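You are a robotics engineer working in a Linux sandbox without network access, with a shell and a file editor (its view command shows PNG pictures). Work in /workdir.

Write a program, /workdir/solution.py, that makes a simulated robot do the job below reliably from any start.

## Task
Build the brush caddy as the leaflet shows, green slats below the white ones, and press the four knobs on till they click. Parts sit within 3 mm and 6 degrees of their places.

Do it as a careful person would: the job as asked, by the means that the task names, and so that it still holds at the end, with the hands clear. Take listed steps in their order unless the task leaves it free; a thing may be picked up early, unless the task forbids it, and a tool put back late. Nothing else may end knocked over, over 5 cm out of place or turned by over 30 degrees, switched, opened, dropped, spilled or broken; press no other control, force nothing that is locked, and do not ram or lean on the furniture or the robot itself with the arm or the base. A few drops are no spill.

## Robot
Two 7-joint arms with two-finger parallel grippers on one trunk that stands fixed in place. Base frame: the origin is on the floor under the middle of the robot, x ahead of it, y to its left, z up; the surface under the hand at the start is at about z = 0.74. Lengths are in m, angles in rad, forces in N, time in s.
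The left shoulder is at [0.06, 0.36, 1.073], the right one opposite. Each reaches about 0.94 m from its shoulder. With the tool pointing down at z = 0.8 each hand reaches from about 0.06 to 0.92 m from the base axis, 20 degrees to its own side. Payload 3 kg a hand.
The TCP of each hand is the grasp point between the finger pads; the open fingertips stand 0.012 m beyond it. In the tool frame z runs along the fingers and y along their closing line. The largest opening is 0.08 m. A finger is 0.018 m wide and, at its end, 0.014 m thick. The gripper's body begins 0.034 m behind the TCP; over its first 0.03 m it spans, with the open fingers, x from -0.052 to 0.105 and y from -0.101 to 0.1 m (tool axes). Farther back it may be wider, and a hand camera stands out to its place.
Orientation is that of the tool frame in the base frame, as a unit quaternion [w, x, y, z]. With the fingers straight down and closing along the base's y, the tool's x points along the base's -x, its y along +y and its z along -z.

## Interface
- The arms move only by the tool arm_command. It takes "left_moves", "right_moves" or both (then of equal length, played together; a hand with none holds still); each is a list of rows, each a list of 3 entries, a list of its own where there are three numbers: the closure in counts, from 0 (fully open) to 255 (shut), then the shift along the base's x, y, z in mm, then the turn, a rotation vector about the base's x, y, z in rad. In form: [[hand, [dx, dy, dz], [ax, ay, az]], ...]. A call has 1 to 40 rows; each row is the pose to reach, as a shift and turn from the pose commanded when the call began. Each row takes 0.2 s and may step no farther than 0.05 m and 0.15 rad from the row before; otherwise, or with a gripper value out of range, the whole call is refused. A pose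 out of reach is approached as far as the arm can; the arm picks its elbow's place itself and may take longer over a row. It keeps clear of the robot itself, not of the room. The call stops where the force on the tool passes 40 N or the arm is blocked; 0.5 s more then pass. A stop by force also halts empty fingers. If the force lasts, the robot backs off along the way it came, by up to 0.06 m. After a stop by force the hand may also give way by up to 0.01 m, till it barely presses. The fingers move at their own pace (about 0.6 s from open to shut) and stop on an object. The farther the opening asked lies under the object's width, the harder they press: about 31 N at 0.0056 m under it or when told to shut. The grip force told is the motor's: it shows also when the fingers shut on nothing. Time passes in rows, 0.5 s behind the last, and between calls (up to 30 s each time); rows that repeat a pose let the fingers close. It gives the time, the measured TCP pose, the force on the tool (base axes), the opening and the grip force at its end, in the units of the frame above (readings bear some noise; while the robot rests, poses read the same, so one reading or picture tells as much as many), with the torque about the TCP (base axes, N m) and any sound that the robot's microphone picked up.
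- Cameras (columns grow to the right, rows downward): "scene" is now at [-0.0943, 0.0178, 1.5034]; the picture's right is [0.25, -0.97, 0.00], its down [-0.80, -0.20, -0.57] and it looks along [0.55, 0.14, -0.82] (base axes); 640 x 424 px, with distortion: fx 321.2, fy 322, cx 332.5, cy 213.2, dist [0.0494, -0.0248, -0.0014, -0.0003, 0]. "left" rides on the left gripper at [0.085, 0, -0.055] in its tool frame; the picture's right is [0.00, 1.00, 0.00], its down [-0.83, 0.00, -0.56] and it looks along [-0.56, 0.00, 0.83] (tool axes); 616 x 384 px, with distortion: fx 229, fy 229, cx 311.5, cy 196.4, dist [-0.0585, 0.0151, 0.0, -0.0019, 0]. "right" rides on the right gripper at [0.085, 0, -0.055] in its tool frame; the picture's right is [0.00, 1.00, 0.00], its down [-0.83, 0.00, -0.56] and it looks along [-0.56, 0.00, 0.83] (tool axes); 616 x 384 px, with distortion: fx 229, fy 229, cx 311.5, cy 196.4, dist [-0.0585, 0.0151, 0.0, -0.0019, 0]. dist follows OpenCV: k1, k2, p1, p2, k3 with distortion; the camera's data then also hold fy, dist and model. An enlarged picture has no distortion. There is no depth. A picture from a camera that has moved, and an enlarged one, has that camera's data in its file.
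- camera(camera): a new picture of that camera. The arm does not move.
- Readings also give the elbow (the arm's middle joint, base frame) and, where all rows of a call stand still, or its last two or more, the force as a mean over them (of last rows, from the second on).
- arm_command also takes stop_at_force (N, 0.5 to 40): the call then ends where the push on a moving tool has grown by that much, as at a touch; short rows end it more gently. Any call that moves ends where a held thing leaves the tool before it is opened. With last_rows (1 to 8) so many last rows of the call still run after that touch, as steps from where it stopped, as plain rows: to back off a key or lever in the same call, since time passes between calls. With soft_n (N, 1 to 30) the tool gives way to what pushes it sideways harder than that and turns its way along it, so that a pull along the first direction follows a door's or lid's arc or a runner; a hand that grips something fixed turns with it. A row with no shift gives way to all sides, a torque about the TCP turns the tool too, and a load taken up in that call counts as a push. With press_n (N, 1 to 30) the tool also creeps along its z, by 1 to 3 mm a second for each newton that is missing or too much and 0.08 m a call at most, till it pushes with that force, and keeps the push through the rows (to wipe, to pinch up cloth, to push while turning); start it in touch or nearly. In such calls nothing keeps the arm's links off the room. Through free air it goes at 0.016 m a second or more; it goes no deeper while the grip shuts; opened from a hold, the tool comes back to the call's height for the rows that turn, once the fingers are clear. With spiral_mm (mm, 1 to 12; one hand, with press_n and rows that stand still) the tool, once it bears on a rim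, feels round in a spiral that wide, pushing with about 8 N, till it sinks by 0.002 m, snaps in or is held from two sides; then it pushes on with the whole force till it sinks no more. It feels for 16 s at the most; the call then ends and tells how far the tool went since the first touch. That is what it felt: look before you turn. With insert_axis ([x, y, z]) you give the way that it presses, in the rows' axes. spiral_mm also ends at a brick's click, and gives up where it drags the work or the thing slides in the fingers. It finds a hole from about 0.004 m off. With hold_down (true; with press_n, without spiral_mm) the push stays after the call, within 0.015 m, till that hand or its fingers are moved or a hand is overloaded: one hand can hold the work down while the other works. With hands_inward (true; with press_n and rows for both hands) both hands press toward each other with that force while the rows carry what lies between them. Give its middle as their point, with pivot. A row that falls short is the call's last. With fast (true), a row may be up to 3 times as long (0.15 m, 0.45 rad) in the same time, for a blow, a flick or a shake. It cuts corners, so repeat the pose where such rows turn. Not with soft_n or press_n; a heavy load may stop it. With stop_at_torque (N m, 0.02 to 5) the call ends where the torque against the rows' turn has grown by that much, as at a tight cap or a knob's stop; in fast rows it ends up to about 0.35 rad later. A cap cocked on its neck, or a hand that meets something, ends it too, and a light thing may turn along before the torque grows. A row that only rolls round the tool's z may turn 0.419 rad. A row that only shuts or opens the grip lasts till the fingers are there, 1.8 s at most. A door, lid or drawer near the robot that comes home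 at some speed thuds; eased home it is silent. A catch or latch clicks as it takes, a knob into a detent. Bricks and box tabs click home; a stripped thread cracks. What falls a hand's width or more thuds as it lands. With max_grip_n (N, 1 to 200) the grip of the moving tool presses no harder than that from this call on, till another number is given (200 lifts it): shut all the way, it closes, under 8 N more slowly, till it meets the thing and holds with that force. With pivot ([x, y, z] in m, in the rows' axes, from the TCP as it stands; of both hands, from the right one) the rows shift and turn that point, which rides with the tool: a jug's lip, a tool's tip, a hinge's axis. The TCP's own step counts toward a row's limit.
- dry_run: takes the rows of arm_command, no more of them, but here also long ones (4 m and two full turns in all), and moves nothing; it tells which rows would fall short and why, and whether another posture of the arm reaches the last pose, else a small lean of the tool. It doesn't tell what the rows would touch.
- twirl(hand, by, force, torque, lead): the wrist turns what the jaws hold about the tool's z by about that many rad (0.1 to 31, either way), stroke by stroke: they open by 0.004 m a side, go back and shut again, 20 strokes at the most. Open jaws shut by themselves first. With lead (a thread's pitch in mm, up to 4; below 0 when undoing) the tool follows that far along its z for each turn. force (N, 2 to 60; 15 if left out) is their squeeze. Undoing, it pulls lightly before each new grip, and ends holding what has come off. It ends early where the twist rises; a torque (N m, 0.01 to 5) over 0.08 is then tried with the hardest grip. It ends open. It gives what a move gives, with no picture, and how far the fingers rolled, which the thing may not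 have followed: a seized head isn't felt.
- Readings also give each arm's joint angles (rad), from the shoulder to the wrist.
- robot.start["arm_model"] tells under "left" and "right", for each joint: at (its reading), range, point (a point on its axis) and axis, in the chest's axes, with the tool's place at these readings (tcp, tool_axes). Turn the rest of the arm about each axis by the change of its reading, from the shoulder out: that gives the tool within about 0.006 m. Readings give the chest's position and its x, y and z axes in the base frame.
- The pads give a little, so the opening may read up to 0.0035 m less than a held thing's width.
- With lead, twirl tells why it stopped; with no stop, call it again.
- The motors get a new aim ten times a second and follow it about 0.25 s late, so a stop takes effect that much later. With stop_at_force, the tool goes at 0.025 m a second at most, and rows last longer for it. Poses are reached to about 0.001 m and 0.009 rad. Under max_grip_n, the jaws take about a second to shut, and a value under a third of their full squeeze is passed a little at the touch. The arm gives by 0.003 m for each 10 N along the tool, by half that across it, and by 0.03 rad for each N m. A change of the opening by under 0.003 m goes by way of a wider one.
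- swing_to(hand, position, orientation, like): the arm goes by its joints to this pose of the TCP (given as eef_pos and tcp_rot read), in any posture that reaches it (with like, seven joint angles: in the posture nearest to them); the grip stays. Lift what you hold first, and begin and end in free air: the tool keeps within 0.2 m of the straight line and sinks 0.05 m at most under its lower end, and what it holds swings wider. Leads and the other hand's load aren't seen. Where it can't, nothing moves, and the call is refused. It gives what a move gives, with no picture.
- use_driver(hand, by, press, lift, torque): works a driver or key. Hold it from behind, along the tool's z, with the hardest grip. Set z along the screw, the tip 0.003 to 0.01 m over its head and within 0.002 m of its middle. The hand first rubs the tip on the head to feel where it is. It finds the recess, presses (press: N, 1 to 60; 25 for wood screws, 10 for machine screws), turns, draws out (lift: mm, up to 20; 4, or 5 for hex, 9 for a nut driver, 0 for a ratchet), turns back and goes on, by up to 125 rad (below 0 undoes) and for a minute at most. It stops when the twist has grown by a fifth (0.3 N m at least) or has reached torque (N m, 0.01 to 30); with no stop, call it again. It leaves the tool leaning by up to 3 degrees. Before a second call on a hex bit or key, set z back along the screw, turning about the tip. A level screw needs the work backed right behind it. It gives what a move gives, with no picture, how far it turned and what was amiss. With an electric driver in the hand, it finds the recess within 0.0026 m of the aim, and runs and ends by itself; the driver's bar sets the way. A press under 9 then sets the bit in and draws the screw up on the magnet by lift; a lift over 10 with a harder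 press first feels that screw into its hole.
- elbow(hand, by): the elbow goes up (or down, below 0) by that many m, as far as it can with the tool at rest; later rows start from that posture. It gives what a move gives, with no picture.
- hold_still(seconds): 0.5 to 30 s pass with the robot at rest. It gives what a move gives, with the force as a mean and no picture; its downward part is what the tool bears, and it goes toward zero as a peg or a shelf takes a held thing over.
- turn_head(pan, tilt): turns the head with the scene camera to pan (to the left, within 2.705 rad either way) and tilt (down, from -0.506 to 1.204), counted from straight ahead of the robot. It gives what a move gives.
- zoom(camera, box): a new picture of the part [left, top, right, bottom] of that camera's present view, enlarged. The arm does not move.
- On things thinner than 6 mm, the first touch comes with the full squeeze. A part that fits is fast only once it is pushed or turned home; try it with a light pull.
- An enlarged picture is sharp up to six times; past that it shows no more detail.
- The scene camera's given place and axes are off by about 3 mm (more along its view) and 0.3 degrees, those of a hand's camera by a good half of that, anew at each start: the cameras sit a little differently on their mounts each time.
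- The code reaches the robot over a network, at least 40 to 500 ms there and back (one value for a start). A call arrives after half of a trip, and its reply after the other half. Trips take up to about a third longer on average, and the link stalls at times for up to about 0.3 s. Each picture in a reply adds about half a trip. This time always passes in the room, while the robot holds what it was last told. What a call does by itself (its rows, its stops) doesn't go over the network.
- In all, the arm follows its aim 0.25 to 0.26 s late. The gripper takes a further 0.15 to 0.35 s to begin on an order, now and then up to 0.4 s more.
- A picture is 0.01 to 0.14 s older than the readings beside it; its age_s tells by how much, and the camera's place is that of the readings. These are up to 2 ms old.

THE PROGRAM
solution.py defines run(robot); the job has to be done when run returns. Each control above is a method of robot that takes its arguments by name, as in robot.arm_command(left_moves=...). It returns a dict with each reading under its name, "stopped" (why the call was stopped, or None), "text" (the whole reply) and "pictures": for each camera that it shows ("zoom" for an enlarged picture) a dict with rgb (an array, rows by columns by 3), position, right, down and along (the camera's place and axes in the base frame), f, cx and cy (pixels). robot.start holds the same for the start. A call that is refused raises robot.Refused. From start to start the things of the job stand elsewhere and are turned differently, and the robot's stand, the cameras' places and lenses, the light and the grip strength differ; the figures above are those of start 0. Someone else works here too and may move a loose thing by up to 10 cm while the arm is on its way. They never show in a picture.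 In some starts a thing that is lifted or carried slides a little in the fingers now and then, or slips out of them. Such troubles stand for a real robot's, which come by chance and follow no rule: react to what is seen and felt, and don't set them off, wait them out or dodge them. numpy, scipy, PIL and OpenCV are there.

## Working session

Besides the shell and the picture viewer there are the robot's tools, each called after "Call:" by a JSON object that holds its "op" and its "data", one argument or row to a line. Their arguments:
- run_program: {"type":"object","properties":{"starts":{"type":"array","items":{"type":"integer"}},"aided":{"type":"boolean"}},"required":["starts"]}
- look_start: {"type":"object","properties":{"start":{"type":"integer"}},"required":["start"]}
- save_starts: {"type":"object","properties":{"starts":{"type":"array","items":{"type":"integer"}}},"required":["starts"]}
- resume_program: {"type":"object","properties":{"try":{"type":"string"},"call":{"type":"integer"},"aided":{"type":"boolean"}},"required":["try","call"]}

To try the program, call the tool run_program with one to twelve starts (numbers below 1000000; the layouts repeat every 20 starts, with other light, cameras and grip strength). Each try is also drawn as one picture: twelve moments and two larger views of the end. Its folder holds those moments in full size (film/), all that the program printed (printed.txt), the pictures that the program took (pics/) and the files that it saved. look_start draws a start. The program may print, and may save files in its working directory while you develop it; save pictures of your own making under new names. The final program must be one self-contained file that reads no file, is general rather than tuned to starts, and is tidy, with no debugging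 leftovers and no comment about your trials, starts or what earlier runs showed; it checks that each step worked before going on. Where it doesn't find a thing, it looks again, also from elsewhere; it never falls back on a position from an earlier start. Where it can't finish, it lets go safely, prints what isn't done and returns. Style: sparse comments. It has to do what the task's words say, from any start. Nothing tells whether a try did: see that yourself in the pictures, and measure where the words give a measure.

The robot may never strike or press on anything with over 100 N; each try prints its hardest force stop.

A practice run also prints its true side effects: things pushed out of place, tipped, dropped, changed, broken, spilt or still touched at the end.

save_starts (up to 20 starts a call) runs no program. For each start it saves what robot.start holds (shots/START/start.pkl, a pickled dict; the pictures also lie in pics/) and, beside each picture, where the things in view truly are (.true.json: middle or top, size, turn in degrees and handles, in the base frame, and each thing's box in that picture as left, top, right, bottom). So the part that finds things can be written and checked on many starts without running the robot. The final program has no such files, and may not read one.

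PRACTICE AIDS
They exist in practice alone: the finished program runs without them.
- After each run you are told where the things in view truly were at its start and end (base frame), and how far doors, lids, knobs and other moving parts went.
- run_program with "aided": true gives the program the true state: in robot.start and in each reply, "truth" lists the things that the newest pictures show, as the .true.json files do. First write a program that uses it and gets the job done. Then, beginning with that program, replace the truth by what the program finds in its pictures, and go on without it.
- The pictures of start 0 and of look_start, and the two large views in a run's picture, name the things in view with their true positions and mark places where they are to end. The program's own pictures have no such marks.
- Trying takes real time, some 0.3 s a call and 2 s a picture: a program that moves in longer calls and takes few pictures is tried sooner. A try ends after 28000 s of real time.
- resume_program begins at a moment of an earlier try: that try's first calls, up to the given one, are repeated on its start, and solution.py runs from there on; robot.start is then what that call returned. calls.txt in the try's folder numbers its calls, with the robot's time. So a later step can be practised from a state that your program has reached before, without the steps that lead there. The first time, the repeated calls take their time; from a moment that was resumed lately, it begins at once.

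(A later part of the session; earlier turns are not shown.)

```bash
cd /workdir; sed -n 341,700p src/70_job.py; cat dev/hooks.py dev/build.py dev/lg.sh
```

```text
    def hover(self, hand, thing, grip, opening):
        """Brings the hand over a grip on a loose thing; tells whether that lies as the plan took it to."""
        planned = thing.T
        self.park(OTHER[hand])
        self.open(hand, opening)
        self.travel(hand, self.clear_of(hand, thing.T @ grip, 0.045))
        self.spot(hand, thing)
        far, angle = apart(planned, thing.T)
        return far < 3 * MM and angle < 6 * DEG

    def pick(self, hand, thing, grip, width):
        if not self.hover(hand, thing, grip, width + 2 * SPARE):
            return
        if not self.ease(hand, thing.T @ grip):
            raise Trouble(f"something is in the way at the {thing}")
        planned = thing.T
        self.spot(hand, thing, 0.005)
        if apart(planned, thing.T)[1] > 10 * DEG:
            return self.back_off(hand, 0.045)
        if apart(self.rig.pose(hand), thing.T @ grip)[0] > 1.2 * MM:
            self.ease(hand, thing.T @ grip)
        self.close_on(hand, thing, grip, width)
        self.back_off(hand, 0.03)

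    def drag(self, thing, part, legs):
        """Slides a part over the table with the fingertips on top of it."""
        for hand, touch, goal in legs:
            grip = inv(part) @ touch
            if not self.hover(hand, thing, grip, PRESSING):
                return
            for _ in range(7):
                rest = line(thing.T @ inv(part), goal, 5 * MM, 0.04)
                far, angle = apart(thing.T @ inv(part), goal)
                if far < 2.5 * MM and angle < 2 * DEG:
                    break
                if not self.ease(hand, shifted(thing.T @ grip, 4 * MM * Z)):
                    raise Trouble(f"something is in the way at the {thing}")
                if self.ease(hand, shifted(thing.T @ grip, -4 * MM * Z), pace=1.5 * MM, guard=3):
                    raise Trouble(f"the {thing} is not under the fingers")
                start, path = thing.T, rest[:12] @ part @ inv(thing.T) @ self.rig.pose(hand)
                stopped = self.rig.follow(hand, path, press_n=3.5, insert_axis=[0, 0, -1])
                note("  stroke", len(path), stopped, self.rig.force(hand), delta(path[-1], self.rig.pose(hand)))
                self.ease(hand, shifted(self.rig.pose(hand), 0.012 * Z), guard=12)
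                trail = line(start, rest[:12][-1] @ part, 4 * MM, 0.05)[::-1]
                views = [self.picture(hand, around([Thing(thing.shape, None, T) for T in trail], 0.01))]
                best_fit(views, thing, self.things, np.eye(3), np.array([0.01, 0.01, 0, 0, 0, 0.3]),
                         [(T, (6, *WIDE), 0.005 * k) for k, T in enumerate(trail)])
                fit = settle_on(views, thing, self.things, TIGHT, 0.002)
                note("  dragged", fit, delta(trail[0], thing.T))
                if stopped or fit < 0.35:
                    raise Trouble(f"the {thing} did not slide as it should")
            self.back_off(hand, 0.03)

    def set_down(self, hand, coming=()):
        """Puts the held part on a roomy place of the table."""
        thing, G = self.held[hand]
        shape, room = thing.shape, obstacles([*self.things, *coming], [thing])
        rests = np.array([turn(Z, yaw) @ rest @ S for rest, _ in shape.rests for yaw in range(0, 360, 30)
                          for S in shape.same[:1 if shape is KNOB else None]])
        rests = rests[(rests @ inv(G))[:, 2, 2] < -0.3]
        low, high = self.outline.min(0), self.outline.max(0)
        spots = np.stack(np.meshgrid(np.arange(low[0], high[0], 0.025), np.arange(low[1], high[1], 0.025), TABLE), -1).reshape(-1, 3)
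        places = shifted(rests[:, None], spots[inside(self.outline, spots)]).reshape(-1, 4, 4)
        places = places[inside(self.outline, apply(places, shape.tips)).all(1)]
        cost = tight(shape.hull.at(places).gap(room), 0.012, 0.03) + np.linalg.norm(places[:, :2, 3] - thing.T[:2, 3], axis=1) * 8
        order = np.argsort(cost)[:3000]
        places, cost = places[order], cost[order]
        cost += tight(clearance(places @ inv(G), self.rig.width(hand) + 0.01, room), 4 * MM, 10 * MM)
        order = np.argsort(cost)[:600]
        places, cost = places[order], cost[order] + strain(self.arms[hand], places[order] @ inv(G), room)
        self.back_off(hand)
        for k in np.argsort(cost)[:10]:
            above = self.clear_of(hand, places[k] @ inv(G), 0.03)
            if cost[k] < NEVER / 2 and self.route(hand, above):
                note("SET DOWN", thing, places[k][:3, 3], cost[k])
                self.travel(hand, above)
                self.ease(hand, shifted(places[k] @ inv(G), 4 * MM * Z))
                self.ease(hand, shifted(places[k] @ inv(G), -3 * MM * Z), pace=1.5 * MM, guard=3)
                thing.T = places[k]
                self.let_go(hand)
                return self.spot(hand, thing)
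        raise Trouble(f"there is no place to put the {thing} down")

    def hand_over(self, giver, grip, width):
        taker = OTHER[giver]
        thing, G = self.held[giver]
        cost, T = meeting(self.arms, thing.shape, {giver: inv(G)[None], taker: grip[None]}, [t for t in self.things if t is not thing])
        note("  meeting", cost, T[0, :3, 3])
        if cost[0] > NEVER / 2:
            raise Trouble(f"the hands cannot pass the {thing}")
        self.park(taker)
        self.travel(giver, T[0] @ inv(G))
        self.open(taker, width + 2 * SPARE)
        self.travel(taker, self.clear_of(taker, thing.T @ grip, 0.06, -(thing.T @ grip)[:3, 2]))
        for back in (0.03, 0):
            self.has_slid([self.picture(h, around([thing], 0.01)) for h in HANDS], giver)
            goal = thing.T @ grip
            if gripper(width + 2 * SPARE).at(goal).gap(gripper(self.rig.width(giver) + 2 * SPARE).at(self.rig.pose(giver))) < 1 * MM:
                return self.back_off(taker, 0.01, -goal[:3, 2])
            if not self.ease(taker, goal @ frame([0, 0, -back]), goal[:3, 2]):
                self.back_off(taker, 0.01, -goal[:3, 2])
                raise Trouble(f"the hands touched while passing the {thing}")
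        try:
            self.close_on(taker, thing, grip, width)
        except Trouble:
            self.back_off(taker, 0.01, -goal[:3, 2])
            raise
        self.let_go(giver, -self.rig.pose(giver)[:3, 2])
        self.park(giver)

    def take_aim(self, hand, helped):
        """Measures the caddy and checks the held part, if need be also from the side with the other hand's camera."""
        thing, other, own = self.held[hand][0], OTHER[hand], self.picture(hand)
        self.track_caddy(own)
        if self.has_slid([own], hand) or helped:
            across = bearing(self.rig.pose(hand)[:3, 1])
            points = np.concatenate([apply(thing.T, thing.shape.faces[::5, 0]), around([self.floor], 0.005)[:8]])
            side = self.glance(other, points, 0.27, [across, across + 180], 25, self.caddy() + [thing])
            if side:
                self.register(side)
                self.has_slid([own, side], hand, anyway=True)

    def wiggle(self, hand, slot, size):
        """Circles under light pressure, so that the part finds its way past a rim."""
        a = np.arange(8) * np.pi / 4
        loop = np.vstack([np.column_stack([np.cos(a), np.sin(a)]) * size, [0, 0]]) @ (self.floor.T @ slot.T)[:3, :2].T
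        self.carry(self.rig.follow(hand, shifted(self.rig.pose(hand), loop), press_n=3, insert_axis=[0, 0, -1]))

    def insert(self, hand, slot, short):
        """Lowers the part from over its slot; tells whether it went in."""
        thing, depth = self.held[hand][0], short or -2 * MM

        def height():
            return (thing.T - self.floor.T @ slot.T)[2, 3]

        def sink(to, pace, guard):
            return height() < to + MM or self.ease(hand, shifted(self.rig.pose(hand), (to - height()) * Z), Z, pace, guard)

        def clicked():
            return "snap" in self.rig.heard or "click" in self.rig.heard

        self.rig.heard = ""
        for size in [*WIGGLES, None]:
            if sink(max(slot.entry - 0.018, depth), 1.2 * MM, 3):
                sink(depth, 2.5 * MM, 4)
            note("  down", height() / MM, "of", short / MM, self.rig.force(hand), np.array(self.rig.read[f"{hand}_torque"]), self.rig.heard)
            if height() > short + 3 * MM:
                self.has_slid([self.picture(hand)], hand)
            if slot.shape is KNOB and height() < 6 * MM:
                sink(height() - 8 * MM, 1 * MM, 8 if clicked() else 22)
                note("  pressed", height() / MM, self.rig.force(hand), self.rig.heard)
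            if clicked() if slot.shape is KNOB else height() < short + 3 * MM:
                return True
            if size is not None:
                self.wiggle(hand, slot, size)
                note("  wiggled", height() / MM, self.rig.force(hand), self.rig.heard)
        return False

    def seat(self, hand, seating):
        slot, j = seating.slot, seating.grip_like(hand, 0)
        thing, planned = self.held[hand][0], seating.grips.T[j]
        self.held[hand] = thing, inv(planned)

        def tool(above):
            return shifted(self.floor.T @ slot.T, (slot.entry + above) * Z) @ inv(self.held[hand][1])

        self.park(OTHER[hand])
        self.travel(hand, self.clear_of(hand, tool(0), 0.015))
        for again in (False, True):
            for above, helped in ((0.008, again or slot.shape is HANDLE), (0.003, False)):
                self.take_aim(hand, helped)
                far, angle = apart(planned, inv(self.held[hand][1]))
                if far > 3 * MM or angle > 4 * DEG:
                    return self.back_off(hand)
                self.ease(hand, tool(above), pace=2.5 * MM, guard=4, tip=apply(self.held[hand][1], slot.shape.foot[None])[0])
            note("  aimed", int(again), delta(tool(above), self.rig.pose(hand)))
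            if self.insert(hand, slot, seating.short[j]):
                slot.thing, thing.T = thing, self.floor.T @ slot.T
                self.let_go(hand)
                return self.check(hand, slot, seating.short[j])
            self.back_off(hand, (tool(0.012) - self.rig.pose(hand))[2, 3])
        raise Trouble(f"the {thing} does not go in")

    def check(self, hand, slot, short):
        view, thing = self.picture(hand), slot.thing
        self.track_caddy(view)
        home = thing.T
        tries = [(shifted(home, up * Z), TIGHT if up == 0 else WIDE, 0.05 * (up > 0)) for up in np.arange(0, short + 0.006, 0.005)]
        share = best_fit([view], thing, self.things, np.eye(3), np.array([1, 1, 3, 10, 10, 30]) * MM, tries)
        note("  seated", delta(home, thing.T), share)
        thing.T = home


# ---------------------------------------------------------------- the job

class Job(Handler):
    def __init__(self, robot):
        super().__init__(robot)
        self.shunned, self.attempt = [], None

    def doubt(self, hand, tools):
        """An extra cost for poses like those at which this hand has failed."""
        likeness = [(np.abs(tools - T)[:, :3] * [1, 1, 1, 20]).sum((1, 2)) < 1.2 for h, T in self.shunned if h == hand]
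        return 6 * sum(likeness)

    def seatings(self, grips, slots):
        return [Seating(self.arms, grips, slot, self.floor, self.unheld(), self.doubt) for slot in slots if slot.shape is grips.shape]

    def unheld(self):
        return [t for t in self.things if all(t is not held for held, _ in self.held.values())]

    def starts(self, parts, things):
        return [(t, hand, cost + self.doubt(hand, t.T @ GRIPS[t.shape].T))
                for t in parts for hand, cost in pick_costs(self.arms, t, things).items()]

    def go_on(self, slots):
        """The next action with the part in hand."""
        (hand, (thing, G)), = self.held.items()
        grips = GRIPS[thing.shape].besides(inv(G))
        start = np.where(np.arange(len(grips.T)), NEVER, 0)
        plan = cheapest(self.arms, grips, [(thing, hand, start)], self.seatings(grips, slots), self.things)
        note(" ON", plan and (round(plan[0], 1), [h[0] + str(k) for h, k in plan[1]], (plan[3].slot.T[:3, 3] / MM).round()))
        if not plan:
            return self.set_down(hand)
        _, chain, _, seating = plan
        self.attempt = chain[-1][0], self.floor.T @ seating.slot.T @ grips.T[seating.grip_like(*chain[-1])]
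        if len(chain) > 1:
            self.hand_over(hand, grips.T[chain[1][1]], grips.width[chain[1][1]])
        else:
            self.seat(hand, seating)

    def fetch(self, slots):
        """Takes the handiest part for one of the slots, or else makes one handy."""
        kinds = {slot.shape: [t for t in self.loose() if (t.shape, t.colour) == (slot.shape, slot.colour)] for slot in slots}
        seatings = {shape: self.seatings(GRIPS[shape], slots) for shape in kinds}
        for shape, parts in kinds.items():
            plan = cheapest(self.arms, GRIPS[shape], self.starts(parts, self.things), seatings[shape], self.things)
            if plan:
                note("PLAN", plan[2], plan[2].centre(), plan[0], [h[0] + str(k) for h, k in plan[1]])
                return self.take(plan[2], *plan[1][0])
        for thing in itertools.chain(*kinds.values()):
            if self.slide(thing, lambda t, things: cheapest(self.arms, GRIPS[t.shape], self.starts([t], things), seatings[t.shape], things)):
                return
        raise Trouble(f"there is no way to take a {slots[0]}")

    def take(self, thing, hand, k):
        grips = GRIPS[thing.shape]
        self.attempt = hand, thing.T @ grips.T[k]
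        self.pick(hand, thing, grips.T[k], grips.width[k])

    def slide(self, thing, good, coming=()):
        """Drags a part to a place that is good, if there is one."""
        others = [t for t in [*self.things, *coming] if t is not thing]
        if thing.shape is KNOB:
            return False
        slide = Slide(self.arms, thing, self.things, self.outline, coming)
        found = slide.search(lambda T: good(Thing(thing.shape, thing.colour, T), others))
        note("DRAG", thing, thing.centre(), found and (found[0], [(h, L[:2, 3]) for h, _, L in found[1]]))
        if found:
            self.drag(thing, slide.part, found[1])
        return bool(found)

    def clear_ground(self):
        """Moves those parts aside that the caddy's walls would put out of reach."""
        def takeable(t, things):
            return min(cost.min() for _, _, cost in self.starts([t], things)) < NEVER / 2

        fixed = [t for t in self.things if t not in self.loose() or t.shape is HANDLE]
        for thing in self.loose():
            before = itertools.takewhile(lambda step: all((s.shape, s.colour) != (thing.shape, thing.colour) for s in step), self.steps)
            coming = [Thing(s.shape, s.colour, self.floor.T @ s.T) for step in before for s in step]
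            then = [t for t in fixed if t is not thing and all(t.shape is not c.shape for c in coming)] + coming
            if not coming or takeable(thing, then):
                continue
            if thing.shape is not KNOB and Slide(self.arms, thing, then, self.outline).search(lambda T: True):
                continue
            _, hand, cost = min(self.starts([thing], self.things), key=lambda start: start[2].min())
            note("CLEAR", thing, thing.centre(), cost.min())
            if cost.min() < NEVER / 2:
                self.take(thing, hand, cost.argmin())
                if self.held:
                    self.set_down(hand, coming)
            else:
                self.slide(thing, takeable, coming)
        return True

    def recover(self):
        for hand in sorted(HANDS, key=lambda h: h in self.held):
            if hand in self.held:
                self.set_down(hand)
            self.park(hand)
        if self.floor:
            views = self.survey()
            self.find_caddy(views)
            for thing in self.lost:
                views += self.inspect(thing.centre())
            self.review(views)
            self.lost = [t for t in self.lost if (t.shape, t.colour) in [m[:2] for m in self.missing()]]

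    def persist(self, action):
        """Repeats an action till it tells that it is done, taking stock after each trouble."""
        troubles, upset = 0, False
        for _ in range(40):
            try:
                if upset:
                    self.recover()
                upset, self.attempt = False, None
                if action():
                    return
            except Trouble as trouble:
                note("TROUBLE", trouble)
                self.shunned += [self.attempt] if self.attempt else []
                troubles, upset, self.attempt = troubles + 1, True, None
                if troubles > 6:
                    raise
        raise Trouble("the work does not get on")

    def advance(self, slots):
        self.go_on(slots) if self.held else self.fetch(slots)
        return any(slot.thing for slot in slots)

    def build(self):
        self.persist(self.prepare)
        self.persist(self.clear_ground)
        for step in self.steps:
            while slots := [slot for slot in step if not slot.thing]:
                self.persist(lambda: self.advance(slots))
        for hand in HANDS:
            self.park(hand)


def run(robot):
    job = Job(robot)
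    try:
        job.build()
        note("DONE")
    except Trouble as trouble:
        note("GAVE UP", trouble)
        print(trouble)
import pickle, time, traceback
np.set_printoptions(precision=2, suppress=True, linewidth=200, legacy="1.25")
_J = []
_N = dict(calls=0, pics=0)
def note(*a):
    f = lambda x: f"{x:.2f}" if isinstance(x, float) else str(x)
    with open('log.txt', 'a') as o:
        o.write(f"{_J[0].rig.read['clock']:7.1f} c{_N['calls']} p{_N['pics']} " + ' '.join(map(f, a)) + '\n')
def delta(A, B):
    D = inv(A) @ B
    return f"d{(D[:3, 3] / MM).round(1)} r{(rotvec(D[:3, :3]) / DEG).round(1)}"
def state(job):
    idx = lambda t: job.things.index(t) if t in job.things else None
    return dict(things=[(t.shape.name, t.colour, t.T.copy()) for t in job.things], mounts=dict(job.rig.mounts), bias=dict(job.rig.bias),
                closure=dict(job.rig.closure), slots=[idx(s.thing) for st in job.steps for s in st], calls=_N['calls'],
                held={h: (idx(t), G) for h, (t, G) in job.held.items()},
                read={k: v for k, v in job.rig.read.items() if k not in ('pictures', 'truth')})
class _Spy:
    def __init__(s, robot):
        s.r, s.start, s.Refused = robot, robot.start, robot.Refused
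    def __getattr__(s, k):
        def call(**kw):
            r = getattr(s.r, k)(**kw)
            _N['calls'] += 1
            if k == 'zoom':
                _N['pics'] += 1
                p = dict(r['pictures']['zoom']); p['rgb'] = cv2.imencode('.jpg', p['rgb'], [1, 95])[1]
                with open('shots.pkl', 'ab') as o:
                    pickle.dump(dict(state(_J[0]), pic=p, hand=kw['camera'], n=_N['pics']), o)
            elif r.get('stopped') or r.get('heard'):
                note('   >', k, {a: b for a, b in kw.items() if 'moves' not in a}, (r.get('stopped') or '')[11:75], '|', r.get('heard'), [r.get(h + '_wrist_force') for h in HANDS if h + '_moves' in kw])
            with open('replies.txt', 'a') as o:
                o.write(f"#{_N['calls']} {k} {({a: (len(b) if 'moves' in a else b) for a, b in kw.items()})}\n{r['text']}\n")
            return r
        return call
_init = Job.__init__
def _spied(self, robot):
    _J[:] = [self]
    _init(self, _Spy(robot))
Job.__init__ = _spied
_run = run
def run(robot):
    try:
        _run(robot)
    except Exception:
        note("CRASH", traceback.format_exc()); print("CRASH", traceback.format_exc()[-300:])
import sys,glob,re
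src=''.join(open(f).read() for f in sorted(glob.glob('/workdir/src/*.py')))
if sys.argv[1:]==['final']:
    src=''.join(l for l in src.splitlines(True) if not l.lstrip().startswith(('note(','DEBUG')))
else:
    src+='\n\n'+open('/workdir/dev/hooks.py').read()+''.join('\n\n'+open(f).read() for f in sys.argv[1:])
open('/workdir/solution.py','w').write(src); compile(src,'solution.py','exec'); print(len(src.splitlines()),'lines')
#!/bin/bash
# dev/lg.sh RUN [pattern] : key events of a run's logs
for d in /workdir/runs/$1*; do echo "== $(basename $d)"; grep -E "${2:-TROUBLE|GAVE|CRASH|DONE|CLEAR|DRAG|SET DOWN|gone|found|missing|aimed [1-9]|thud|pressed}" $d/log.txt | cut -c1-${W:-170}; done
```

```bash
cd /workdir; export OMP_NUM_THREADS=1; python3 dev/build.py; cat dev/sim.py; (python3 dev/sim.py 41 42 43 45 46 47 49 50 > /tmp/simA.out 2>&1 &) ; (python3 dev/sim.py 51 52 53 55 56 57 58 59 > /tmp/simB.out 2>&1 &) ; sleep 400; cat /tmp/simA.out /tmp/simB.out
```

```text
1985 lines
# kinematic dry run of the executive: python3 dev/sim.py S..  (S = 40..59); no pictures, no contacts
import sys,glob,pickle,time,traceback
exec(open('/workdir/dev/tl.py').read()); exec(compile(open('/workdir/src/70_job.py').read(),'70_job','exec'))
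LOG=[]
def note(*a): LOG.append(f"{BOT.t:7.1f} "+' '.join(f'{x:.2f}' if isinstance(x,float) else str(x) for x in a))
class Bot:
    class Refused(Exception): pass
    def __init__(s,start):
        s.start=start; s.t=0; s.r=dict(start); s.want={}; s.arms=None
    def put(s,h,T,q=None):
        if q is None: q=s.arms[h].solve(T[None])[0][0]
        x,y,z,w=Rotation.from_matrix(T[:3,:3]).as_quat(); s.r.update({h+'_eef_pos':T[:3,3].copy(),h+'_tcp_rot':[w,x,y,z],h+'_joint angles':q})
    def reply(s,dt,stopped=None,**k): s.t+=dt+0.3; return dict(s.r,stopped=stopped,clock=s.t,heard=k.get('heard',''))
    def hold_still(s,seconds): return s.reply(seconds+0.5)
    def swing_to(s,hand,position,orientation,like):
        dq=np.abs(np.array(like)-s.r[hand+'_joint angles']).max()
        s.put(hand,frame(position,Rotation.from_quat(orientation[1:]+orientation[:1]).as_matrix()),np.array(like)); return s.reply(0.6+1.6*dq)
    def arm_command(s,**k):
        h=next(x for x in HANDS if x+'_moves' in k); rows=k[h+'_moves']; c,d,a=rows[-1]; T=qpose(s.r,h); stopped=None; heard=''
        assert len(rows)<=40
        d=np.array(d)*MM; caller=[f.name for f in traceback.extract_stack()]
        if k.get('stop_at_force')==3 and 'insert' not in caller: d[2]+=3.5*MM; stopped='touch'
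        if 'insert' in caller:
            if k.get('stop_at_force') in (8,22): d*=0; heard='snap'
        s.put(h,frame(T[:3,3]+d,rot(np.array(a))@T[:3,:3]))
        if s.arms[h].solve(qpose(s.r,h)[None])[1][0]<0: note('OUT OF REACH',caller[-5:])
        s.r[h+'_grip_width']=s.want[h] if c==255 else 0.08*(1-c/255)
        return s.reply(0.2*len(rows)+0.5,stopped,heard=heard)
class V: pass
Rig.picture=lambda self,hand,points=None:(self.settle(),setattr(BOT,'t',BOT.t+0.5),V())[2]
def best_fit(views,thing,things,axes,loose,tries): thing.T=tries[0][0]; return 0.9
def settle_on(views,thing,things,*a):
    if rng.random()<0.5 and not rack_of(thing,things) and thing.shape is not HANDLE: thing.T=shifted(thing.T,np.r_[rng.normal(0,0.3*MM,2),0])
    return 0.9
refine=calibrate=lambda *a:None
support=lambda *a:(0.9,0.9)
class Scan:
    def __init__(s,v): pass
    def near(s,t): return []
Watcher.register=lambda s,v:None
_close=Handler.close_on
def close_on(self,hand,thing,grip,width): BOT.want[hand]=width-0.5*MM; _close(self,hand,thing,grip,width)
Handler.close_on=close_on
_route=Mover.route
def route(self,hand,goal):
    t=time.time(); r=_route(self,hand,goal); ROUTES.append((time.time()-t,len(r) if r else 0))
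    if not r:
        note('  noroute',hand,goal[:3,3],[f.name for f in traceback.extract_stack()][-4:-1]); global FAIL
        FAIL=(self.rig.read.copy(),[(t.shape.name,t.colour,t.T) for t in self.things],{h:(self.things.index(t),G) for h,(t,G) in self.held.items()},hand,goal)
        pickle.dump(FAIL,open(f'/tmp/fail{S}.pkl','wb'))
    return r
Mover.route=route
if __name__=='__main__':
  for arg in sys.argv[1:]:
    S=int(arg)%20+40; rng=np.random.default_rng(int(arg)); LOG.clear(); ROUTES=[]; BOT=Bot(rec(S)['start']); t0=time.time()
    def identify(views,wanted,known):
        if known: return []
        th=load(S)
        if int(arg)>=60:
            for t in th:
                if t.shape is not RACK and not rack_of(t,th) and t.shape not in (HANDLE,HOLDER): t.T=shifted(t.T,np.r_[rng.normal(0,1*MM,2),0])
        return th
    job=Job(BOT); BOT.arms=job.arms
    try: job.build(); end='DONE'
    except Trouble as e: end='GAVE UP '+str(e)
    except Exception: end=traceback.format_exc()
    open(f'/tmp/sim{arg}.txt','w').write('\n'.join(LOG)); R=np.array(ROUTES); n=lambda w:sum(w in l for l in LOG)
    print(arg,end,f"t={BOT.t:.0f} cpu={time.time()-t0:.0f} routes {len(R)} max {R[:,0].max():.1f}s legs {R[:,1].mean():.1f} none {n('noroute')} trouble {n('TROUBLE')} meet {n('meeting')} drag {n('DRAG')} down {n('SET DOWN')} oor {n('OUT OF')}",flush=True)
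41 DONE t=1077 cpu=32 routes 91 max 0.1s legs 1.5 none 0 trouble 0 meet 5 drag 0 down 0 oor 0
42 DONE t=1061 cpu=27 routes 89 max 0.1s legs 1.4 none 0 trouble 0 meet 5 drag 0 down 0 oor 0
43 DONE t=1097 cpu=38 routes 92 max 0.1s legs 1.5 none 0 trouble 0 meet 5 drag 1 down 0 oor 0
45 GAVE UP the right hand has no free way t=892 cpu=23 routes 133 max 0.2s legs 1.1 none 14 trouble 7 meet 4 drag 2 down 0 oor 0
46 DONE t=1082 cpu=23 routes 94 max 0.1s legs 1.5 none 0 trouble 0 meet 5 drag 0 down 0 oor 0
47 DONE t=1094 cpu=30 routes 98 max 0.1s legs 1.5 none 0 trouble 0 meet 5 drag 0 down 1 oor 0
49 DONE t=1162 cpu=28 routes 102 max 0.2s legs 1.5 none 0 trouble 0 meet 6 drag 1 down 1 oor 0
50 DONE t=1088 cpu=29 routes 93 max 0.1s legs 1.5 none 0 trouble 0 meet 5 drag 1 down 0 oor 0
51 DONE t=1092 cpu=27 routes 94 max 0.1s legs 1.4 none 0 trouble 0 meet 5 drag 1 down 0 oor 0
52 DONE t=1146 cpu=35 routes 98 max 0.2s legs 1.5 none 0 trouble 0 meet 6 drag 2 down 0 oor 0
53 DONE t=1036 cpu=28 routes 88 max 0.1s legs 1.5 none 0 trouble 0 meet 4 drag 1 down 0 oor 0
55 DONE t=1122 cpu=31 routes 95 max 0.2s legs 1.5 none 0 trouble 0 meet 5 drag 1 down 0 oor 0
56 DONE t=1151 cpu=31 routes 98 max 0.1s legs 1.5 none 0 trouble 0 meet 7 drag 1 down 0 oor 0
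57 DONE t=1082 cpu=32 routes 93 max 0.1s legs 1.5 none 0 trouble 0 meet 6 drag 1 down 0 oor 0
58 DONE t=1139 cpu=33 routes 99 max 0.1s legs 1.5 none 0 trouble 0 meet 7 drag 0 down 0 oor 0
59 DONE t=1153 cpu=31 routes 101 max 0.1s legs 1.5 none 0 trouble 0 meet 5 drag 3 down 0 oor 0
```

```bash
cd /workdir; grep -n -B8 -A10 -m1 noroute /tmp/sim45.txt | cut -c1-200; cat dev/tl.py
```

```text
240-  666.1   seated d[ 0. -0.  0.] r[ 0. -0.  0.] 0.90
241-  666.1 DRAG white long slat [0.22 0.27 0.75] (np.float64(6.532458445695545), [('right', array([0.24, 0.25]))])
242-  669.0   swing right [0.22 0.27 0.89] off 0.00 0.00 dq 0.00
243-  670.1   swing right [0.22 0.27 0.81] off 0.00 0.00 dq 0.00
244-  671.9   spot white long slat 0.90 0.90 d[0. 0. 0.] r[ 0. -0. -0.]
245-  678.9   stroke 6 None [-0.6  0.2 -0.1] d[0. 0. 0.] r[-0.  0.  0.]
246-  682.3   dragged 0.90 d[0. 0. 0.] r[ 0. -0. -0.]
247-  686.3 PLAN white long slat [0.24 0.25 0.75] 10.59 ['r737', 'l673']
248:  687.3   noroute right [0.24 0.2  0.8 ] ['pick', 'hover', 'travel']
249-  687.3   noroute right [0.24 0.2  0.8 ] ['pick', 'hover', 'travel']
250-  687.3 TROUBLE the right hand has no free way
251-  688.3   swing right [0.24 0.25 0.9 ] off 0.00 0.00 dq 0.00
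252-  691.8   swing right [ 0.5 -0.4  1.1] off 0.00 0.00 dq 0.00
253-  693.8   swing right [ 0.28 -0.56  1.12] off 0.00 0.00 dq 0.00
254-  695.7   swing left [0.44 0.46 1.09] off 0.00 0.00 dq 0.00
255-  700.3   swing left [0.7  0.46 1.09] off 0.00 0.00 dq 0.00
256-  703.6   swing left [0.7  0.18 1.09] off 0.00 0.00 dq 0.00
257-  708.4   swing left [0.44 0.18 1.09] off 0.00 0.00 dq 0.00
258-  712.9   swing left [0.28 0.56 1.12] off 0.00 0.00 dq 0.00
import glob,pickle,sys,time
for f in sorted(glob.glob('/workdir/src/[1-6]*.py')): exec(compile(open(f).read(),f,'exec'))
np.set_printoptions(precision=2,suppress=True,linewidth=200)
def qpose(rd,h):
    q=rd[h+'_tcp_rot']; return frame(rd[h+'_eef_pos'],Rotation.from_quat(q[1:]+q[:1]).as_matrix())
def loadviews(D):
    mounts={c:np.eye(4) for c in ('left','right','scene')}; out=[]
    for v in D['views']:
        h=v['hand']; rd=v['read']; o=OTHER[h]
        scr=Boxes.join([Boxes.join([WRIST,fingers(rd[h+'_grip_width']).grown(1.5*MM)]).at(qpose(rd,h)) , gripper(rd[o+'_grip_width']).at(qpose(rd,o))])
        V=View(v['pic'],h,mounts,scr); V.tag=v['tag']; out.append(V)
    return out,mounts
def truththings(tr):
    out=[]
    for t in tr:
        n=t['name']; c=np.array(t['centre']); R=turn(Z,t['yaw'])
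        sh={'caddy floor':FLOOR,'grooved post':POST,'long slat':LONG,'short slat':SHORT,'handle board':HANDLE,'top rail':RAIL}[n]
        if sh is RAIL: R=R@turn(Z,90)
        if t['tilt']>45: R=R@turn(X,90)
        T=shifted(R,c-R[:3,:3]@sh.middle)
        out.append(Thing(sh,'wood' if sh in(FLOOR,POST,HANDLE) else 'green',T))
    return out
def draw(view,things,which=None,scale=1,crop=None):
    im=cv2.resize(np.clip(view.image,0,255).astype(np.uint8),None,fx=scale,fy=scale,interpolation=cv2.INTER_CUBIC)
    for t in (which or things):
        P,D,out,ol=view.edges(t,hulls(things,[t]))
        for (u,v),o in zip(view.project(P)[0],ol):
            cv2.circle(im,(int(((u+.5)*scale-.5)*16),int(((v+.5)*scale-.5)*16)),12,(255,0,0) if o else (0,200,255),-1,cv2.LINE_AA,4)
    return im
def save(name,ims,cols=2):
    h=max(i.shape[0] for i in ims); w=max(i.shape[1] for i in ims)
    W=np.zeros((h*((len(ims)+cols-1)//cols),w*cols,3),np.uint8)
    for k,i in enumerate(ims): W[k//cols*h:k//cols*h+i.shape[0],k%cols*w:k%cols*w+i.shape[1]]=i
    cv2.imwrite('/workdir/pics/'+name+'.png',W[:,:,::-1])
def classim(v):
    c=v.colours; return (np.clip(c['green'][...,None]*[0,255,0]+c['wood'][...,None]*[255,120,0]+c['white'][...,None]*[255,255,255],0,255)).astype(np.uint8)
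def dims(pairs,ncoef=None):
    # least-squares offset of each model face (folded by sign) from edge misses. pairs: (view, thing, things)
    rows=[];keys={}
    for v,t,th in pairs:
        m=v.match(t,hulls(th,[t]),1.0*MM)
        if not m: continue
        L=apply(inv(t.T),m['P']); g=m['pull']@t.T[:3,:3]; E=t.shape.edges
        idx=np.linalg.norm(L[:,None]-E[None,:,0],axis=2).argmin(1)
        for i,j in enumerate(idx):
            if m['clear'][i]<.15 or not m['outline'][i]: continue
            r={}
            for n in E[j,2:]:
                k=int(abs(n).argmax()); c=E[j,0,k]*1000
                fold=t.shape is POST or (k==2 and t.shape in (FLOOR,HANDLE,RACK,HOLDER,LEAFLET))
                key=('xyz'[k],round(c if fold else abs(c),1)); r[keys.setdefault(key,len(keys))]=g[i,k]*(1 if fold else np.sign(c))
            rows.append((r,m['miss'][i]*1000))
    A=np.zeros((len(rows),len(keys)));b=np.array([r[1] for r in rows])
    for i,(r,_) in enumerate(rows):
        for k,x in r.items(): A[i,k]=x
    w=np.ones(len(b))
    for it in range(10):
        x=np.linalg.solve(A.T*w@A+.5*np.eye(len(keys)),A.T@(w*b)); w=1/(1+((b-A@x)/.25)**2)
    return ' '.join(f'{k[0]}{k[1]}:{x[i]:+.2f}({(A[:,i]**2).sum():.0f})' for k,i in sorted(keys.items()))
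def rec(s): return pickle.load(open([f for f in sorted(glob.glob(f'/workdir/runs/0*_start{s}/data.pkl')) if '011_' not in f][-1],'rb'))
SH={s.name:s for s in (FLOOR,POST,LONG,SHORT,HANDLE,RAIL,KNOB,RACK,HOLDER,LEAFLET)}
def load(s): return [Thing(SH[n],c,T) for n,c,T in pickle.load(open(f'/workdir/pics/things{s}.pkl','rb'))]
def armsof(s):
    class R: start=rec(s)['start']
    return Rig(R).arms
def topmap(things,label,S=330):
    im=np.full((int(.85*S),int(1.3*S),3),60,np.uint8)
    px=lambda P:np.column_stack([(0.65-P[:,1])*S,(1.0-P[:,0])*S]).astype(np.int32)
    col=dict(green=(60,200,90),white=(240,240,240),wood=(200,140,70),card=(120,120,200))
    for t in sorted(things,key=lambda t:t.shape not in (LEAFLET,RACK,HOLDER,FLOOR)):
        for b in t.hull().corners():
            c=col[t.colour]
            if t.shape in(RACK,HOLDER): c=(110,60,40)
            cv2.fillConvexPoly(im,cv2.convexHull(px(b)),c)
    cv2.putText(im,label,(4,16),0,.55,(255,255,0),1); im[:,-1]=0; im[-1]=0
    return im
def shots(run):
    out={}
    with open(glob.glob(f'/workdir/runs/{run}*/shots.pkl')[0],'rb') as f:
        while 1:
            try: d=pickle.load(f); out[d['n']]=d
            except EOFError: return out
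def restore(d):
    h=d['hand']; o=OTHER[h]; rd=d['read']; p=dict(d['pic']); p['rgb']=cv2.imdecode(p['rgb'],1)
    v=View(p,h,d['mounts'],None); tool=v.told@inv(CAMERA)
    v.screen=Boxes.join([Boxes.join([WRIST,fingers(rd[h+'_grip_width']).grown(1.5*MM)]).at(tool),gripper(rd[o+'_grip_width']).at(qpose(rd,o)@d['bias'][o])])
    things=[Thing(SH[n],c,T) for n,c,T in d['things']]; v.tool=tool
    for hh,(i,G) in d['held'].items(): things[i].T=(tool if hh==h else qpose(rd,hh)@d['bias'][hh])@G
    return v,things
def delta(A, B):
    D = inv(A) @ B
    return f"d{(D[:3, 3] / MM).round(1)} r{(rotvec(D[:3, :3]) / DEG).round(1)}"
def draw(view,things,which=None,scale=1):
    im=cv2.resize(np.clip(view.image,0,255).astype(np.uint8),None,fx=scale,fy=scale,interpolation=cv2.INTER_CUBIC)
    for t in (things if which is None else which):
        P,D,out,ol=view.edges(t,Boxes.join([x.shape.body.at(x.T) if x.shape is not LEAFLET else x.hull() for x in things if x is not t]))
        for (u,v),o in zip(view.project(P)[0],ol):
            cv2.circle(im,(int(((u+.5)*scale-.5)*16),int(((v+.5)*scale-.5)*16)),14,(255,0,0) if o else (0,200,255),-1,cv2.LINE_AA,4)
    return im
def replies(run):
    out=[]
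    for blk in open(glob.glob(f'/workdir/runs/{run}*/replies.txt')[0]).read().split('\n#'):
        L=blk.split('\n'); d={'head':L[0]}
        for l in L[1:]:
            if ': ' in l:
                k,v=l.split(': ',1)
                try: d[k]=eval(v)
                except Exception: d[k]=v
        out.append(d)
    return out
```

Call:
{"op": "run_program", "data": {
  "starts": [100,101,102,103,104,106]
}}

```text
start 100: the program ran to its end; ended at 1435 s after 775 calls; force stops 0; side effects: cd knob1 is still touched; picture: runs/019_start100/film.png
truly, at the start (base frame, m): caddy floor middle [0.423, 0.174, 0.799], turned -4.0 degrees; grooved post middle [0.416, -0.24, 0.782], turned 97.0 degrees; grooved post middle [0.564, -0.238, 0.782], turned 140.0 degrees; grooved post middle [0.452, -0.151, 0.782], turned 143.0 degrees; grooved post middle [0.365, -0.172, 0.782], turned 149.0 degrees; long slat middle [0.371, 0.542, 0.746], turned -4.0 degrees; long slat middle [0.623, 0.36, 0.746], turned -101.0 degrees; long slat middle [0.479, 0.45, 0.765], turned -90.0 degrees; long slat middle [0.457, 0.325, 0.746], turned 5.0 degrees; short slat middle [0.335, 0.026, 0.765], turned -111.0 degrees; short slat middle [0.599, 0.192, 0.746], turned 123.0 degrees; short slat middle [0.596, -0.108, 0.746], turned -57.0 degrees; short slat middle [0.278, -0.281, 0.746], turned -41.0 degrees; handle board middle [0.546, 0.463, 0.821], turned -92.0 degrees; top rail middle [0.277, 0.378, 0.746], turned 170.0 degrees; top rail middle [0.26, 0.143, 0.746], turned -3.0 degrees
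truly, at the end (base frame, m): caddy floor middle [0.424, 0.175, 0.799], turned -3.0 degrees; grooved post middle [0.335, 0.239, 0.794], turned -93.0 degrees; grooved post middle [0.329, 0.123, 0.794], turned -4.0 degrees; grooved post middle [0.512, 0.113, 0.794], turned 86.0 degrees; grooved post middle [0.519, 0.228, 0.794], turned 177.0 degrees; long slat middle [0.42, 0.118, 0.773], turned 177.0 degrees; long slat middle [0.428, 0.233, 0.773], turned -3.0 degrees; long slat middle [0.42, 0.118, 0.815], turned 177.0 degrees; long slat middle [0.428, 0.233, 0.815], turned -4.0 degrees; short slat middle [0.515, 0.17, 0.773], turned 86.0 degrees; short slat middle [0.332, 0.18, 0.773], turned 87.0 degrees; short slat middle [0.516, 0.17, 0.815], turned -93.0 degrees; short slat middle [0.332, 0.181, 0.815], turned 87.0 degrees; handle board middle [0.424, 0.176, 0.818], turned -3.0 degrees; top rail middle [0.332, 0.181, 0.843], turned -3.0 degrees; top rail middle [0.515, 0.171, 0.843], turned -3.0 degrees
there is no place to put the knob down

start 101: the program ran to its end; ended at 677 s after 361 calls; force stops 0; side effects: none; picture: runs/019_start101/film.png
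truly, at the start (base frame, m): caddy floor middle [0.625, 0.076, 0.799], turned -88.0 degrees; grooved post middle [0.741, -0.036, 0.782], turned -144.0 degrees; grooved post middle [0.405, -0.376, 0.782], turned 61.0 degrees; grooved post middle [0.786, 0.06, 0.782], turned -138.0 degrees; grooved post middle [0.445, -0.231, 0.782], turned 168.0 degrees; long slat middle [0.491, 0.3, 0.765], turned -90.0 degrees; long slat middle [0.583, 0.3, 0.765], turned -90.0 degrees; long slat middle [0.796, 0.293, 0.746], turned -101.0 degrees; long slat middle [0.418, 0.309, 0.746], turned -125.0 degrees; short slat middle [0.626, -0.321, 0.746], turned -85.0 degrees; short slat middle [0.746, -0.192, 0.746], turned -161.0 degrees; short slat middle [0.417, -0.119, 0.746], turned -166.0 degrees; short slat middle [0.507, -0.239, 0.761], turned 91.0 degrees; handle board middle [0.7, 0.32, 0.821], turned -87.0 degrees; top rail middle [0.397, 0.129, 0.746], turned -1.0 degrees; top rail middle [0.443, -0.021, 0.746], turned 128.0 degrees
truly, at the end (base frame, m): caddy floor middle [0.626, 0.076, 0.799], turned -88.0 degrees; grooved post middle [0.688, -0.014, 0.794], turned 92.0 degrees; grooved post middle [0.564, 0.166, 0.794], turned -88.0 degrees; grooved post middle [0.659, 0.077, 0.794], turned -40.0 degrees; grooved post middle [0.571, -0.018, 0.794], turned 2.0 degrees; long slat middle [0.491, 0.3, 0.765], turned -90.0 degrees; long slat middle [0.583, 0.3, 0.765], turned -90.0 degrees; long slat middle [0.796, 0.293, 0.746], turned -101.0 degrees; long slat middle [0.418, 0.309, 0.746], turned -125.0 degrees; short slat middle [0.626, -0.321, 0.746], turned -85.0 degrees; short slat middle [0.746, -0.192, 0.746], turned -161.0 degrees; short slat middle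 [0.417, -0.119, 0.746], turned -166.0 degrees; short slat middle [0.507, -0.239, 0.761], turned 91.0 degrees; handle board middle [0.7, 0.32, 0.821], turned -87.0 degrees; top rail middle [0.397, 0.129, 0.746], turned -1.0 degrees; top rail middle [0.443, -0.021, 0.746], turned 128.0 degrees
there is no way to take a post

start 102: the program ran to its end; ended at 1048 s after 626 calls; force stops 0; side effects: none; picture: runs/019_start102/film.png
truly, at the start (base frame, m): caddy floor middle [0.622, 0.046, 0.799], turned 87.0 degrees; grooved post middle [0.404, -0.406, 0.782], turned 109.0 degrees; grooved post middle [0.466, -0.162, 0.782], turned -15.0 degrees; grooved post middle [0.793, 0.063, 0.782], turned -95.0 degrees; grooved post middle [0.517, -0.409, 0.782], turned 119.0 degrees; long slat middle [0.788, 0.208, 0.746], turned 92.0 degrees; long slat middle [0.546, 0.279, 0.765], turned -85.0 degrees; long slat middle [0.591, 0.283, 0.765], turned -85.0 degrees; long slat middle [0.429, 0.418, 0.746], turned 35.0 degrees; short slat middle [0.436, -0.291, 0.746], turned 118.0 degrees; short slat middle [0.757, -0.087, 0.746], turned -68.0 degrees; short slat middle [0.645, -0.36, 0.746], turned 120.0 degrees; short slat middle [0.573, -0.184, 0.765], turned -108.0 degrees; handle board middle [0.699, 0.333, 0.821], turned -88.0 degrees; top rail middle [0.411, 0.14, 0.746], turned 12.0 degrees; top rail middle [0.385, -0.065, 0.746], turned 0.0 degrees
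truly, at the end (base frame, m): caddy floor middle [0.625, 0.046, 0.799], turned 88.0 degrees; grooved post middle [0.57, 0.14, 0.794], turned -92.0 degrees; grooved post middle [0.563, -0.044, 0.794], turned -2.0 degrees; grooved post middle [0.686, 0.136, 0.794], turned 179.0 degrees; grooved post middle [0.68, -0.048, 0.794], turned 87.0 degrees; long slat middle [0.567, 0.048, 0.773], turned -92.0 degrees; long slat middle [0.683, 0.044, 0.773], turned 88.0 degrees; long slat middle [0.567, 0.048, 0.815], turned -92.0 degrees; long slat middle [0.683, 0.044, 0.815], turned -92.0 degrees; short slat middle [0.622, -0.046, 0.773], turned 178.0 degrees; short slat middle [0.629, 0.138, 0.773], turned 178.0 degrees; short slat middle [0.628, 0.137, 0.815], turned -2.0 degrees; short slat middle [0.621, -0.046, 0.815], turned -3.0 degrees; handle board middle [0.624, 0.045, 0.818], turned -92.0 degrees; top rail middle [0.629, 0.138, 0.843], turned 88.0 degrees; top rail middle [0.622, -0.046, 0.843], turned 88.0 degrees

start 103: the program ran to its end; ended at 1107 s after 659 calls; force stops 0; side effects: none; picture: runs/019_start103/film.png
truly, at the start (base frame, m): caddy floor middle [0.462, 0.116, 0.799], turned -88.0 degrees; grooved post middle [0.587, 0.022, 0.782], turned -65.0 degrees; grooved post middle [0.544, -0.236, 0.782], turned -162.0 degrees; grooved post middle [0.295, -0.29, 0.782], turned -93.0 degrees; grooved post middle [0.471, -0.222, 0.782], turned 117.0 degrees; long slat middle [0.385, 0.39, 0.765], turned -87.0 degrees; long slat middle [0.477, 0.395, 0.765], turned -87.0 degrees; long slat middle [0.657, 0.167, 0.746], turned 127.0 degrees; long slat middle [0.431, 0.392, 0.765], turned -87.0 degrees; short slat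 middle [0.397, -0.216, 0.746], turned 107.0 degrees; short slat middle [0.325, -0.062, 0.746], turned 92.0 degrees; short slat middle [0.66, 0.002, 0.746], turned 104.0 degrees; short slat middle [0.658, -0.137, 0.746], turned -105.0 degrees; handle board middle [0.612, 0.359, 0.821], turned -118.0 degrees; top rail middle [0.327, 0.356, 0.746], turned 5.0 degrees; top rail middle [0.322, 0.157, 0.746], turned 180.0 degrees
truly, at the end (base frame, m): caddy floor middle [0.463, 0.115, 0.799], turned -87.0 degrees; grooved post middle [0.526, 0.026, 0.794], turned 93.0 degrees; grooved post middle [0.516, 0.21, 0.794], turned -178.0 degrees; grooved post middle [0.4, 0.204, 0.794], turned -87.0 degrees; grooved post middle [0.41, 0.02, 0.794], turned 3.0 degrees; long slat middle [0.521, 0.118, 0.773], turned -87.0 degrees; long slat middle [0.405, 0.112, 0.773], turned 93.0 degrees; long slat middle [0.521, 0.118, 0.815], turned -87.0 degrees; long slat middle [0.405, 0.112, 0.815], turned 93.0 degrees; short slat middle [0.468, 0.023, 0.773], turned 3.0 degrees; short slat middle [0.457, 0.207, 0.773], turned -177.0 degrees; short slat middle [0.467, 0.023, 0.815], turned -177.0 degrees; short slat middle [0.457, 0.207, 0.815], turned -177.0 degrees; handle board middle [0.463, 0.115, 0.818], turned 94.0 degrees; top rail middle [0.469, 0.023, 0.843], turned 93.0 degrees; top rail middle [0.458, 0.207, 0.843], turned -87.0 degrees

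start 104: the program ran to its end; ended at 1290 s after 709 calls; force stops 0; side effects: none; picture: runs/019_start104/film.png
truly, at the start (base frame, m): caddy floor middle [0.492, -0.029, 0.799], turned -120.0 degrees; grooved post middle [0.531, -0.234, 0.782], turned -15.0 degrees; grooved post middle [0.263, -0.335, 0.782], turned -86.0 degrees; grooved post middle [0.646, -0.368, 0.782], turned -115.0 degrees; grooved post middle [0.419, -0.465, 0.782], turned 124.0 degrees; long slat middle [0.357, 0.251, 0.765], turned -99.0 degrees; long slat middle [0.448, 0.237, 0.765], turned -99.0 degrees; long slat middle [0.222, 0.099, 0.746], turned 88.0 degrees; long slat middle [0.28, 0.248, 0.746], turned -80.0 degrees; short slat middle [0.467, -0.371, 0.746], turned -132.0 degrees; short slat middle [0.632, -0.452, 0.746], turned 164.0 degrees; short slat middle [0.604, -0.27, 0.746], turned 137.0 degrees; short slat middle [0.246, -0.07, 0.746], turned -92.0 degrees; handle board middle [0.567, 0.216, 0.821], turned -95.0 degrees; top rail middle [0.336, -0.067, 0.746], turned -179.0 degrees; top rail middle [0.284, -0.126, 0.746], turned -3.0 degrees
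truly, at the end (base frame, m): caddy floor middle [0.49, -0.029, 0.799], turned -121.0 degrees; grooved post middle [0.588, 0.019, 0.794], turned 148.0 degrees; grooved post middle [0.393, -0.077, 0.794], turned -31.0 degrees; grooved post middle [0.492, -0.138, 0.794], turned 57.0 degrees; grooved post middle [0.489, 0.08, 0.794], turned -122.0 degrees; long slat middle [0.54, -0.06, 0.773], turned -121.0 degrees; long slat middle [0.441, 0.002, 0.773], turned -121.0 degrees; long slat middle [0.541, -0.059, 0.815], turned 59.0 degrees; long slat middle [0.441, 0.001, 0.815], turned 59.0 degrees; short slat middle [0.443, -0.107, 0.773], turned -31.0 degrees; short slat middle [0.539, 0.05, 0.773], turned -31.0 degrees; short slat middle [0.443, -0.107, 0.815], turned 149.0 degrees; short slat middle [0.538, 0.049, 0.815], turned -31.0 degrees; handle board middle [0.491, -0.029, 0.818], turned -121.0 degrees; top rail middle [0.442, -0.107, 0.843], turned -121.0 degrees; top rail middle [0.539, 0.05, 0.843], turned 59.0 degrees

start 106: the program ran to its end; ended at 1387 s after 650 calls; force stops 0; side effects: none; picture: runs/019_start106/film.png
truly, at the start (base frame, m): caddy floor middle [0.581, 0.025, 0.799], turned 68.0 degrees; grooved post middle [0.29, -0.228, 0.782], turned 6.0 degrees; grooved post middle [0.619, -0.293, 0.782], turned -135.0 degrees; grooved post middle [0.447, -0.269, 0.782], turned 69.0 degrees; grooved post middle [0.278, -0.143, 0.782], turned 179.0 degrees; long slat middle [0.327, 0.386, 0.761], turned -57.0 degrees; long slat middle [0.694, 0.305, 0.746], turned 77.0 degrees; long slat middle [0.535, 0.337, 0.765], turned -87.0 degrees; long slat middle [0.444, 0.333, 0.765], turned -87.0 degrees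; short slat middle [0.411, -0.154, 0.765], turned -91.0 degrees; short slat middle [0.539, -0.278, 0.746], turned -82.0 degrees; short slat middle [0.515, -0.423, 0.746], turned -166.0 degrees; short slat middle [0.333, -0.449, 0.746], turned -145.0 degrees; handle board middle [0.594, 0.334, 0.821], turned -91.0 degrees; top rail middle [0.461, 0.213, 0.746], turned -93.0 degrees; top rail middle [0.404, 0.063, 0.746], turned -155.0 degrees
truly, at the end (base frame, m): caddy floor middle [0.581, 0.022, 0.799], turned 69.0 degrees; grooved post middle [0.493, -0.043, 0.794], turned -21.0 degrees; grooved post middle [0.668, 0.087, 0.794], turned 160.0 degrees; grooved post middle [0.602, -0.085, 0.794], turned 69.0 degrees; grooved post middle [0.56, 0.129, 0.794], turned -110.0 degrees; long slat middle [0.635, 0.002, 0.773], turned -111.0 degrees; long slat middle [0.527, 0.043, 0.773], turned -111.0 degrees; long slat middle [0.527, 0.042, 0.815], turned -112.0 degrees; long slat middle [0.636, 0.001, 0.815], turned 69.0 degrees; short slat middle [0.614, 0.108, 0.773], turned 159.0 degrees; short slat middle [0.548, -0.064, 0.773], turned -21.0 degrees; short slat middle [0.548, -0.065, 0.815], turned -21.0 degrees; short slat middle [0.615, 0.108, 0.815], turned -21.0 degrees; handle board middle [0.581, 0.023, 0.818], turned 69.0 degrees; top rail middle [0.548, -0.063, 0.843], turned 69.0 degrees; top rail middle [0.613, 0.108, 0.843], turned -111.0 degrees
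```

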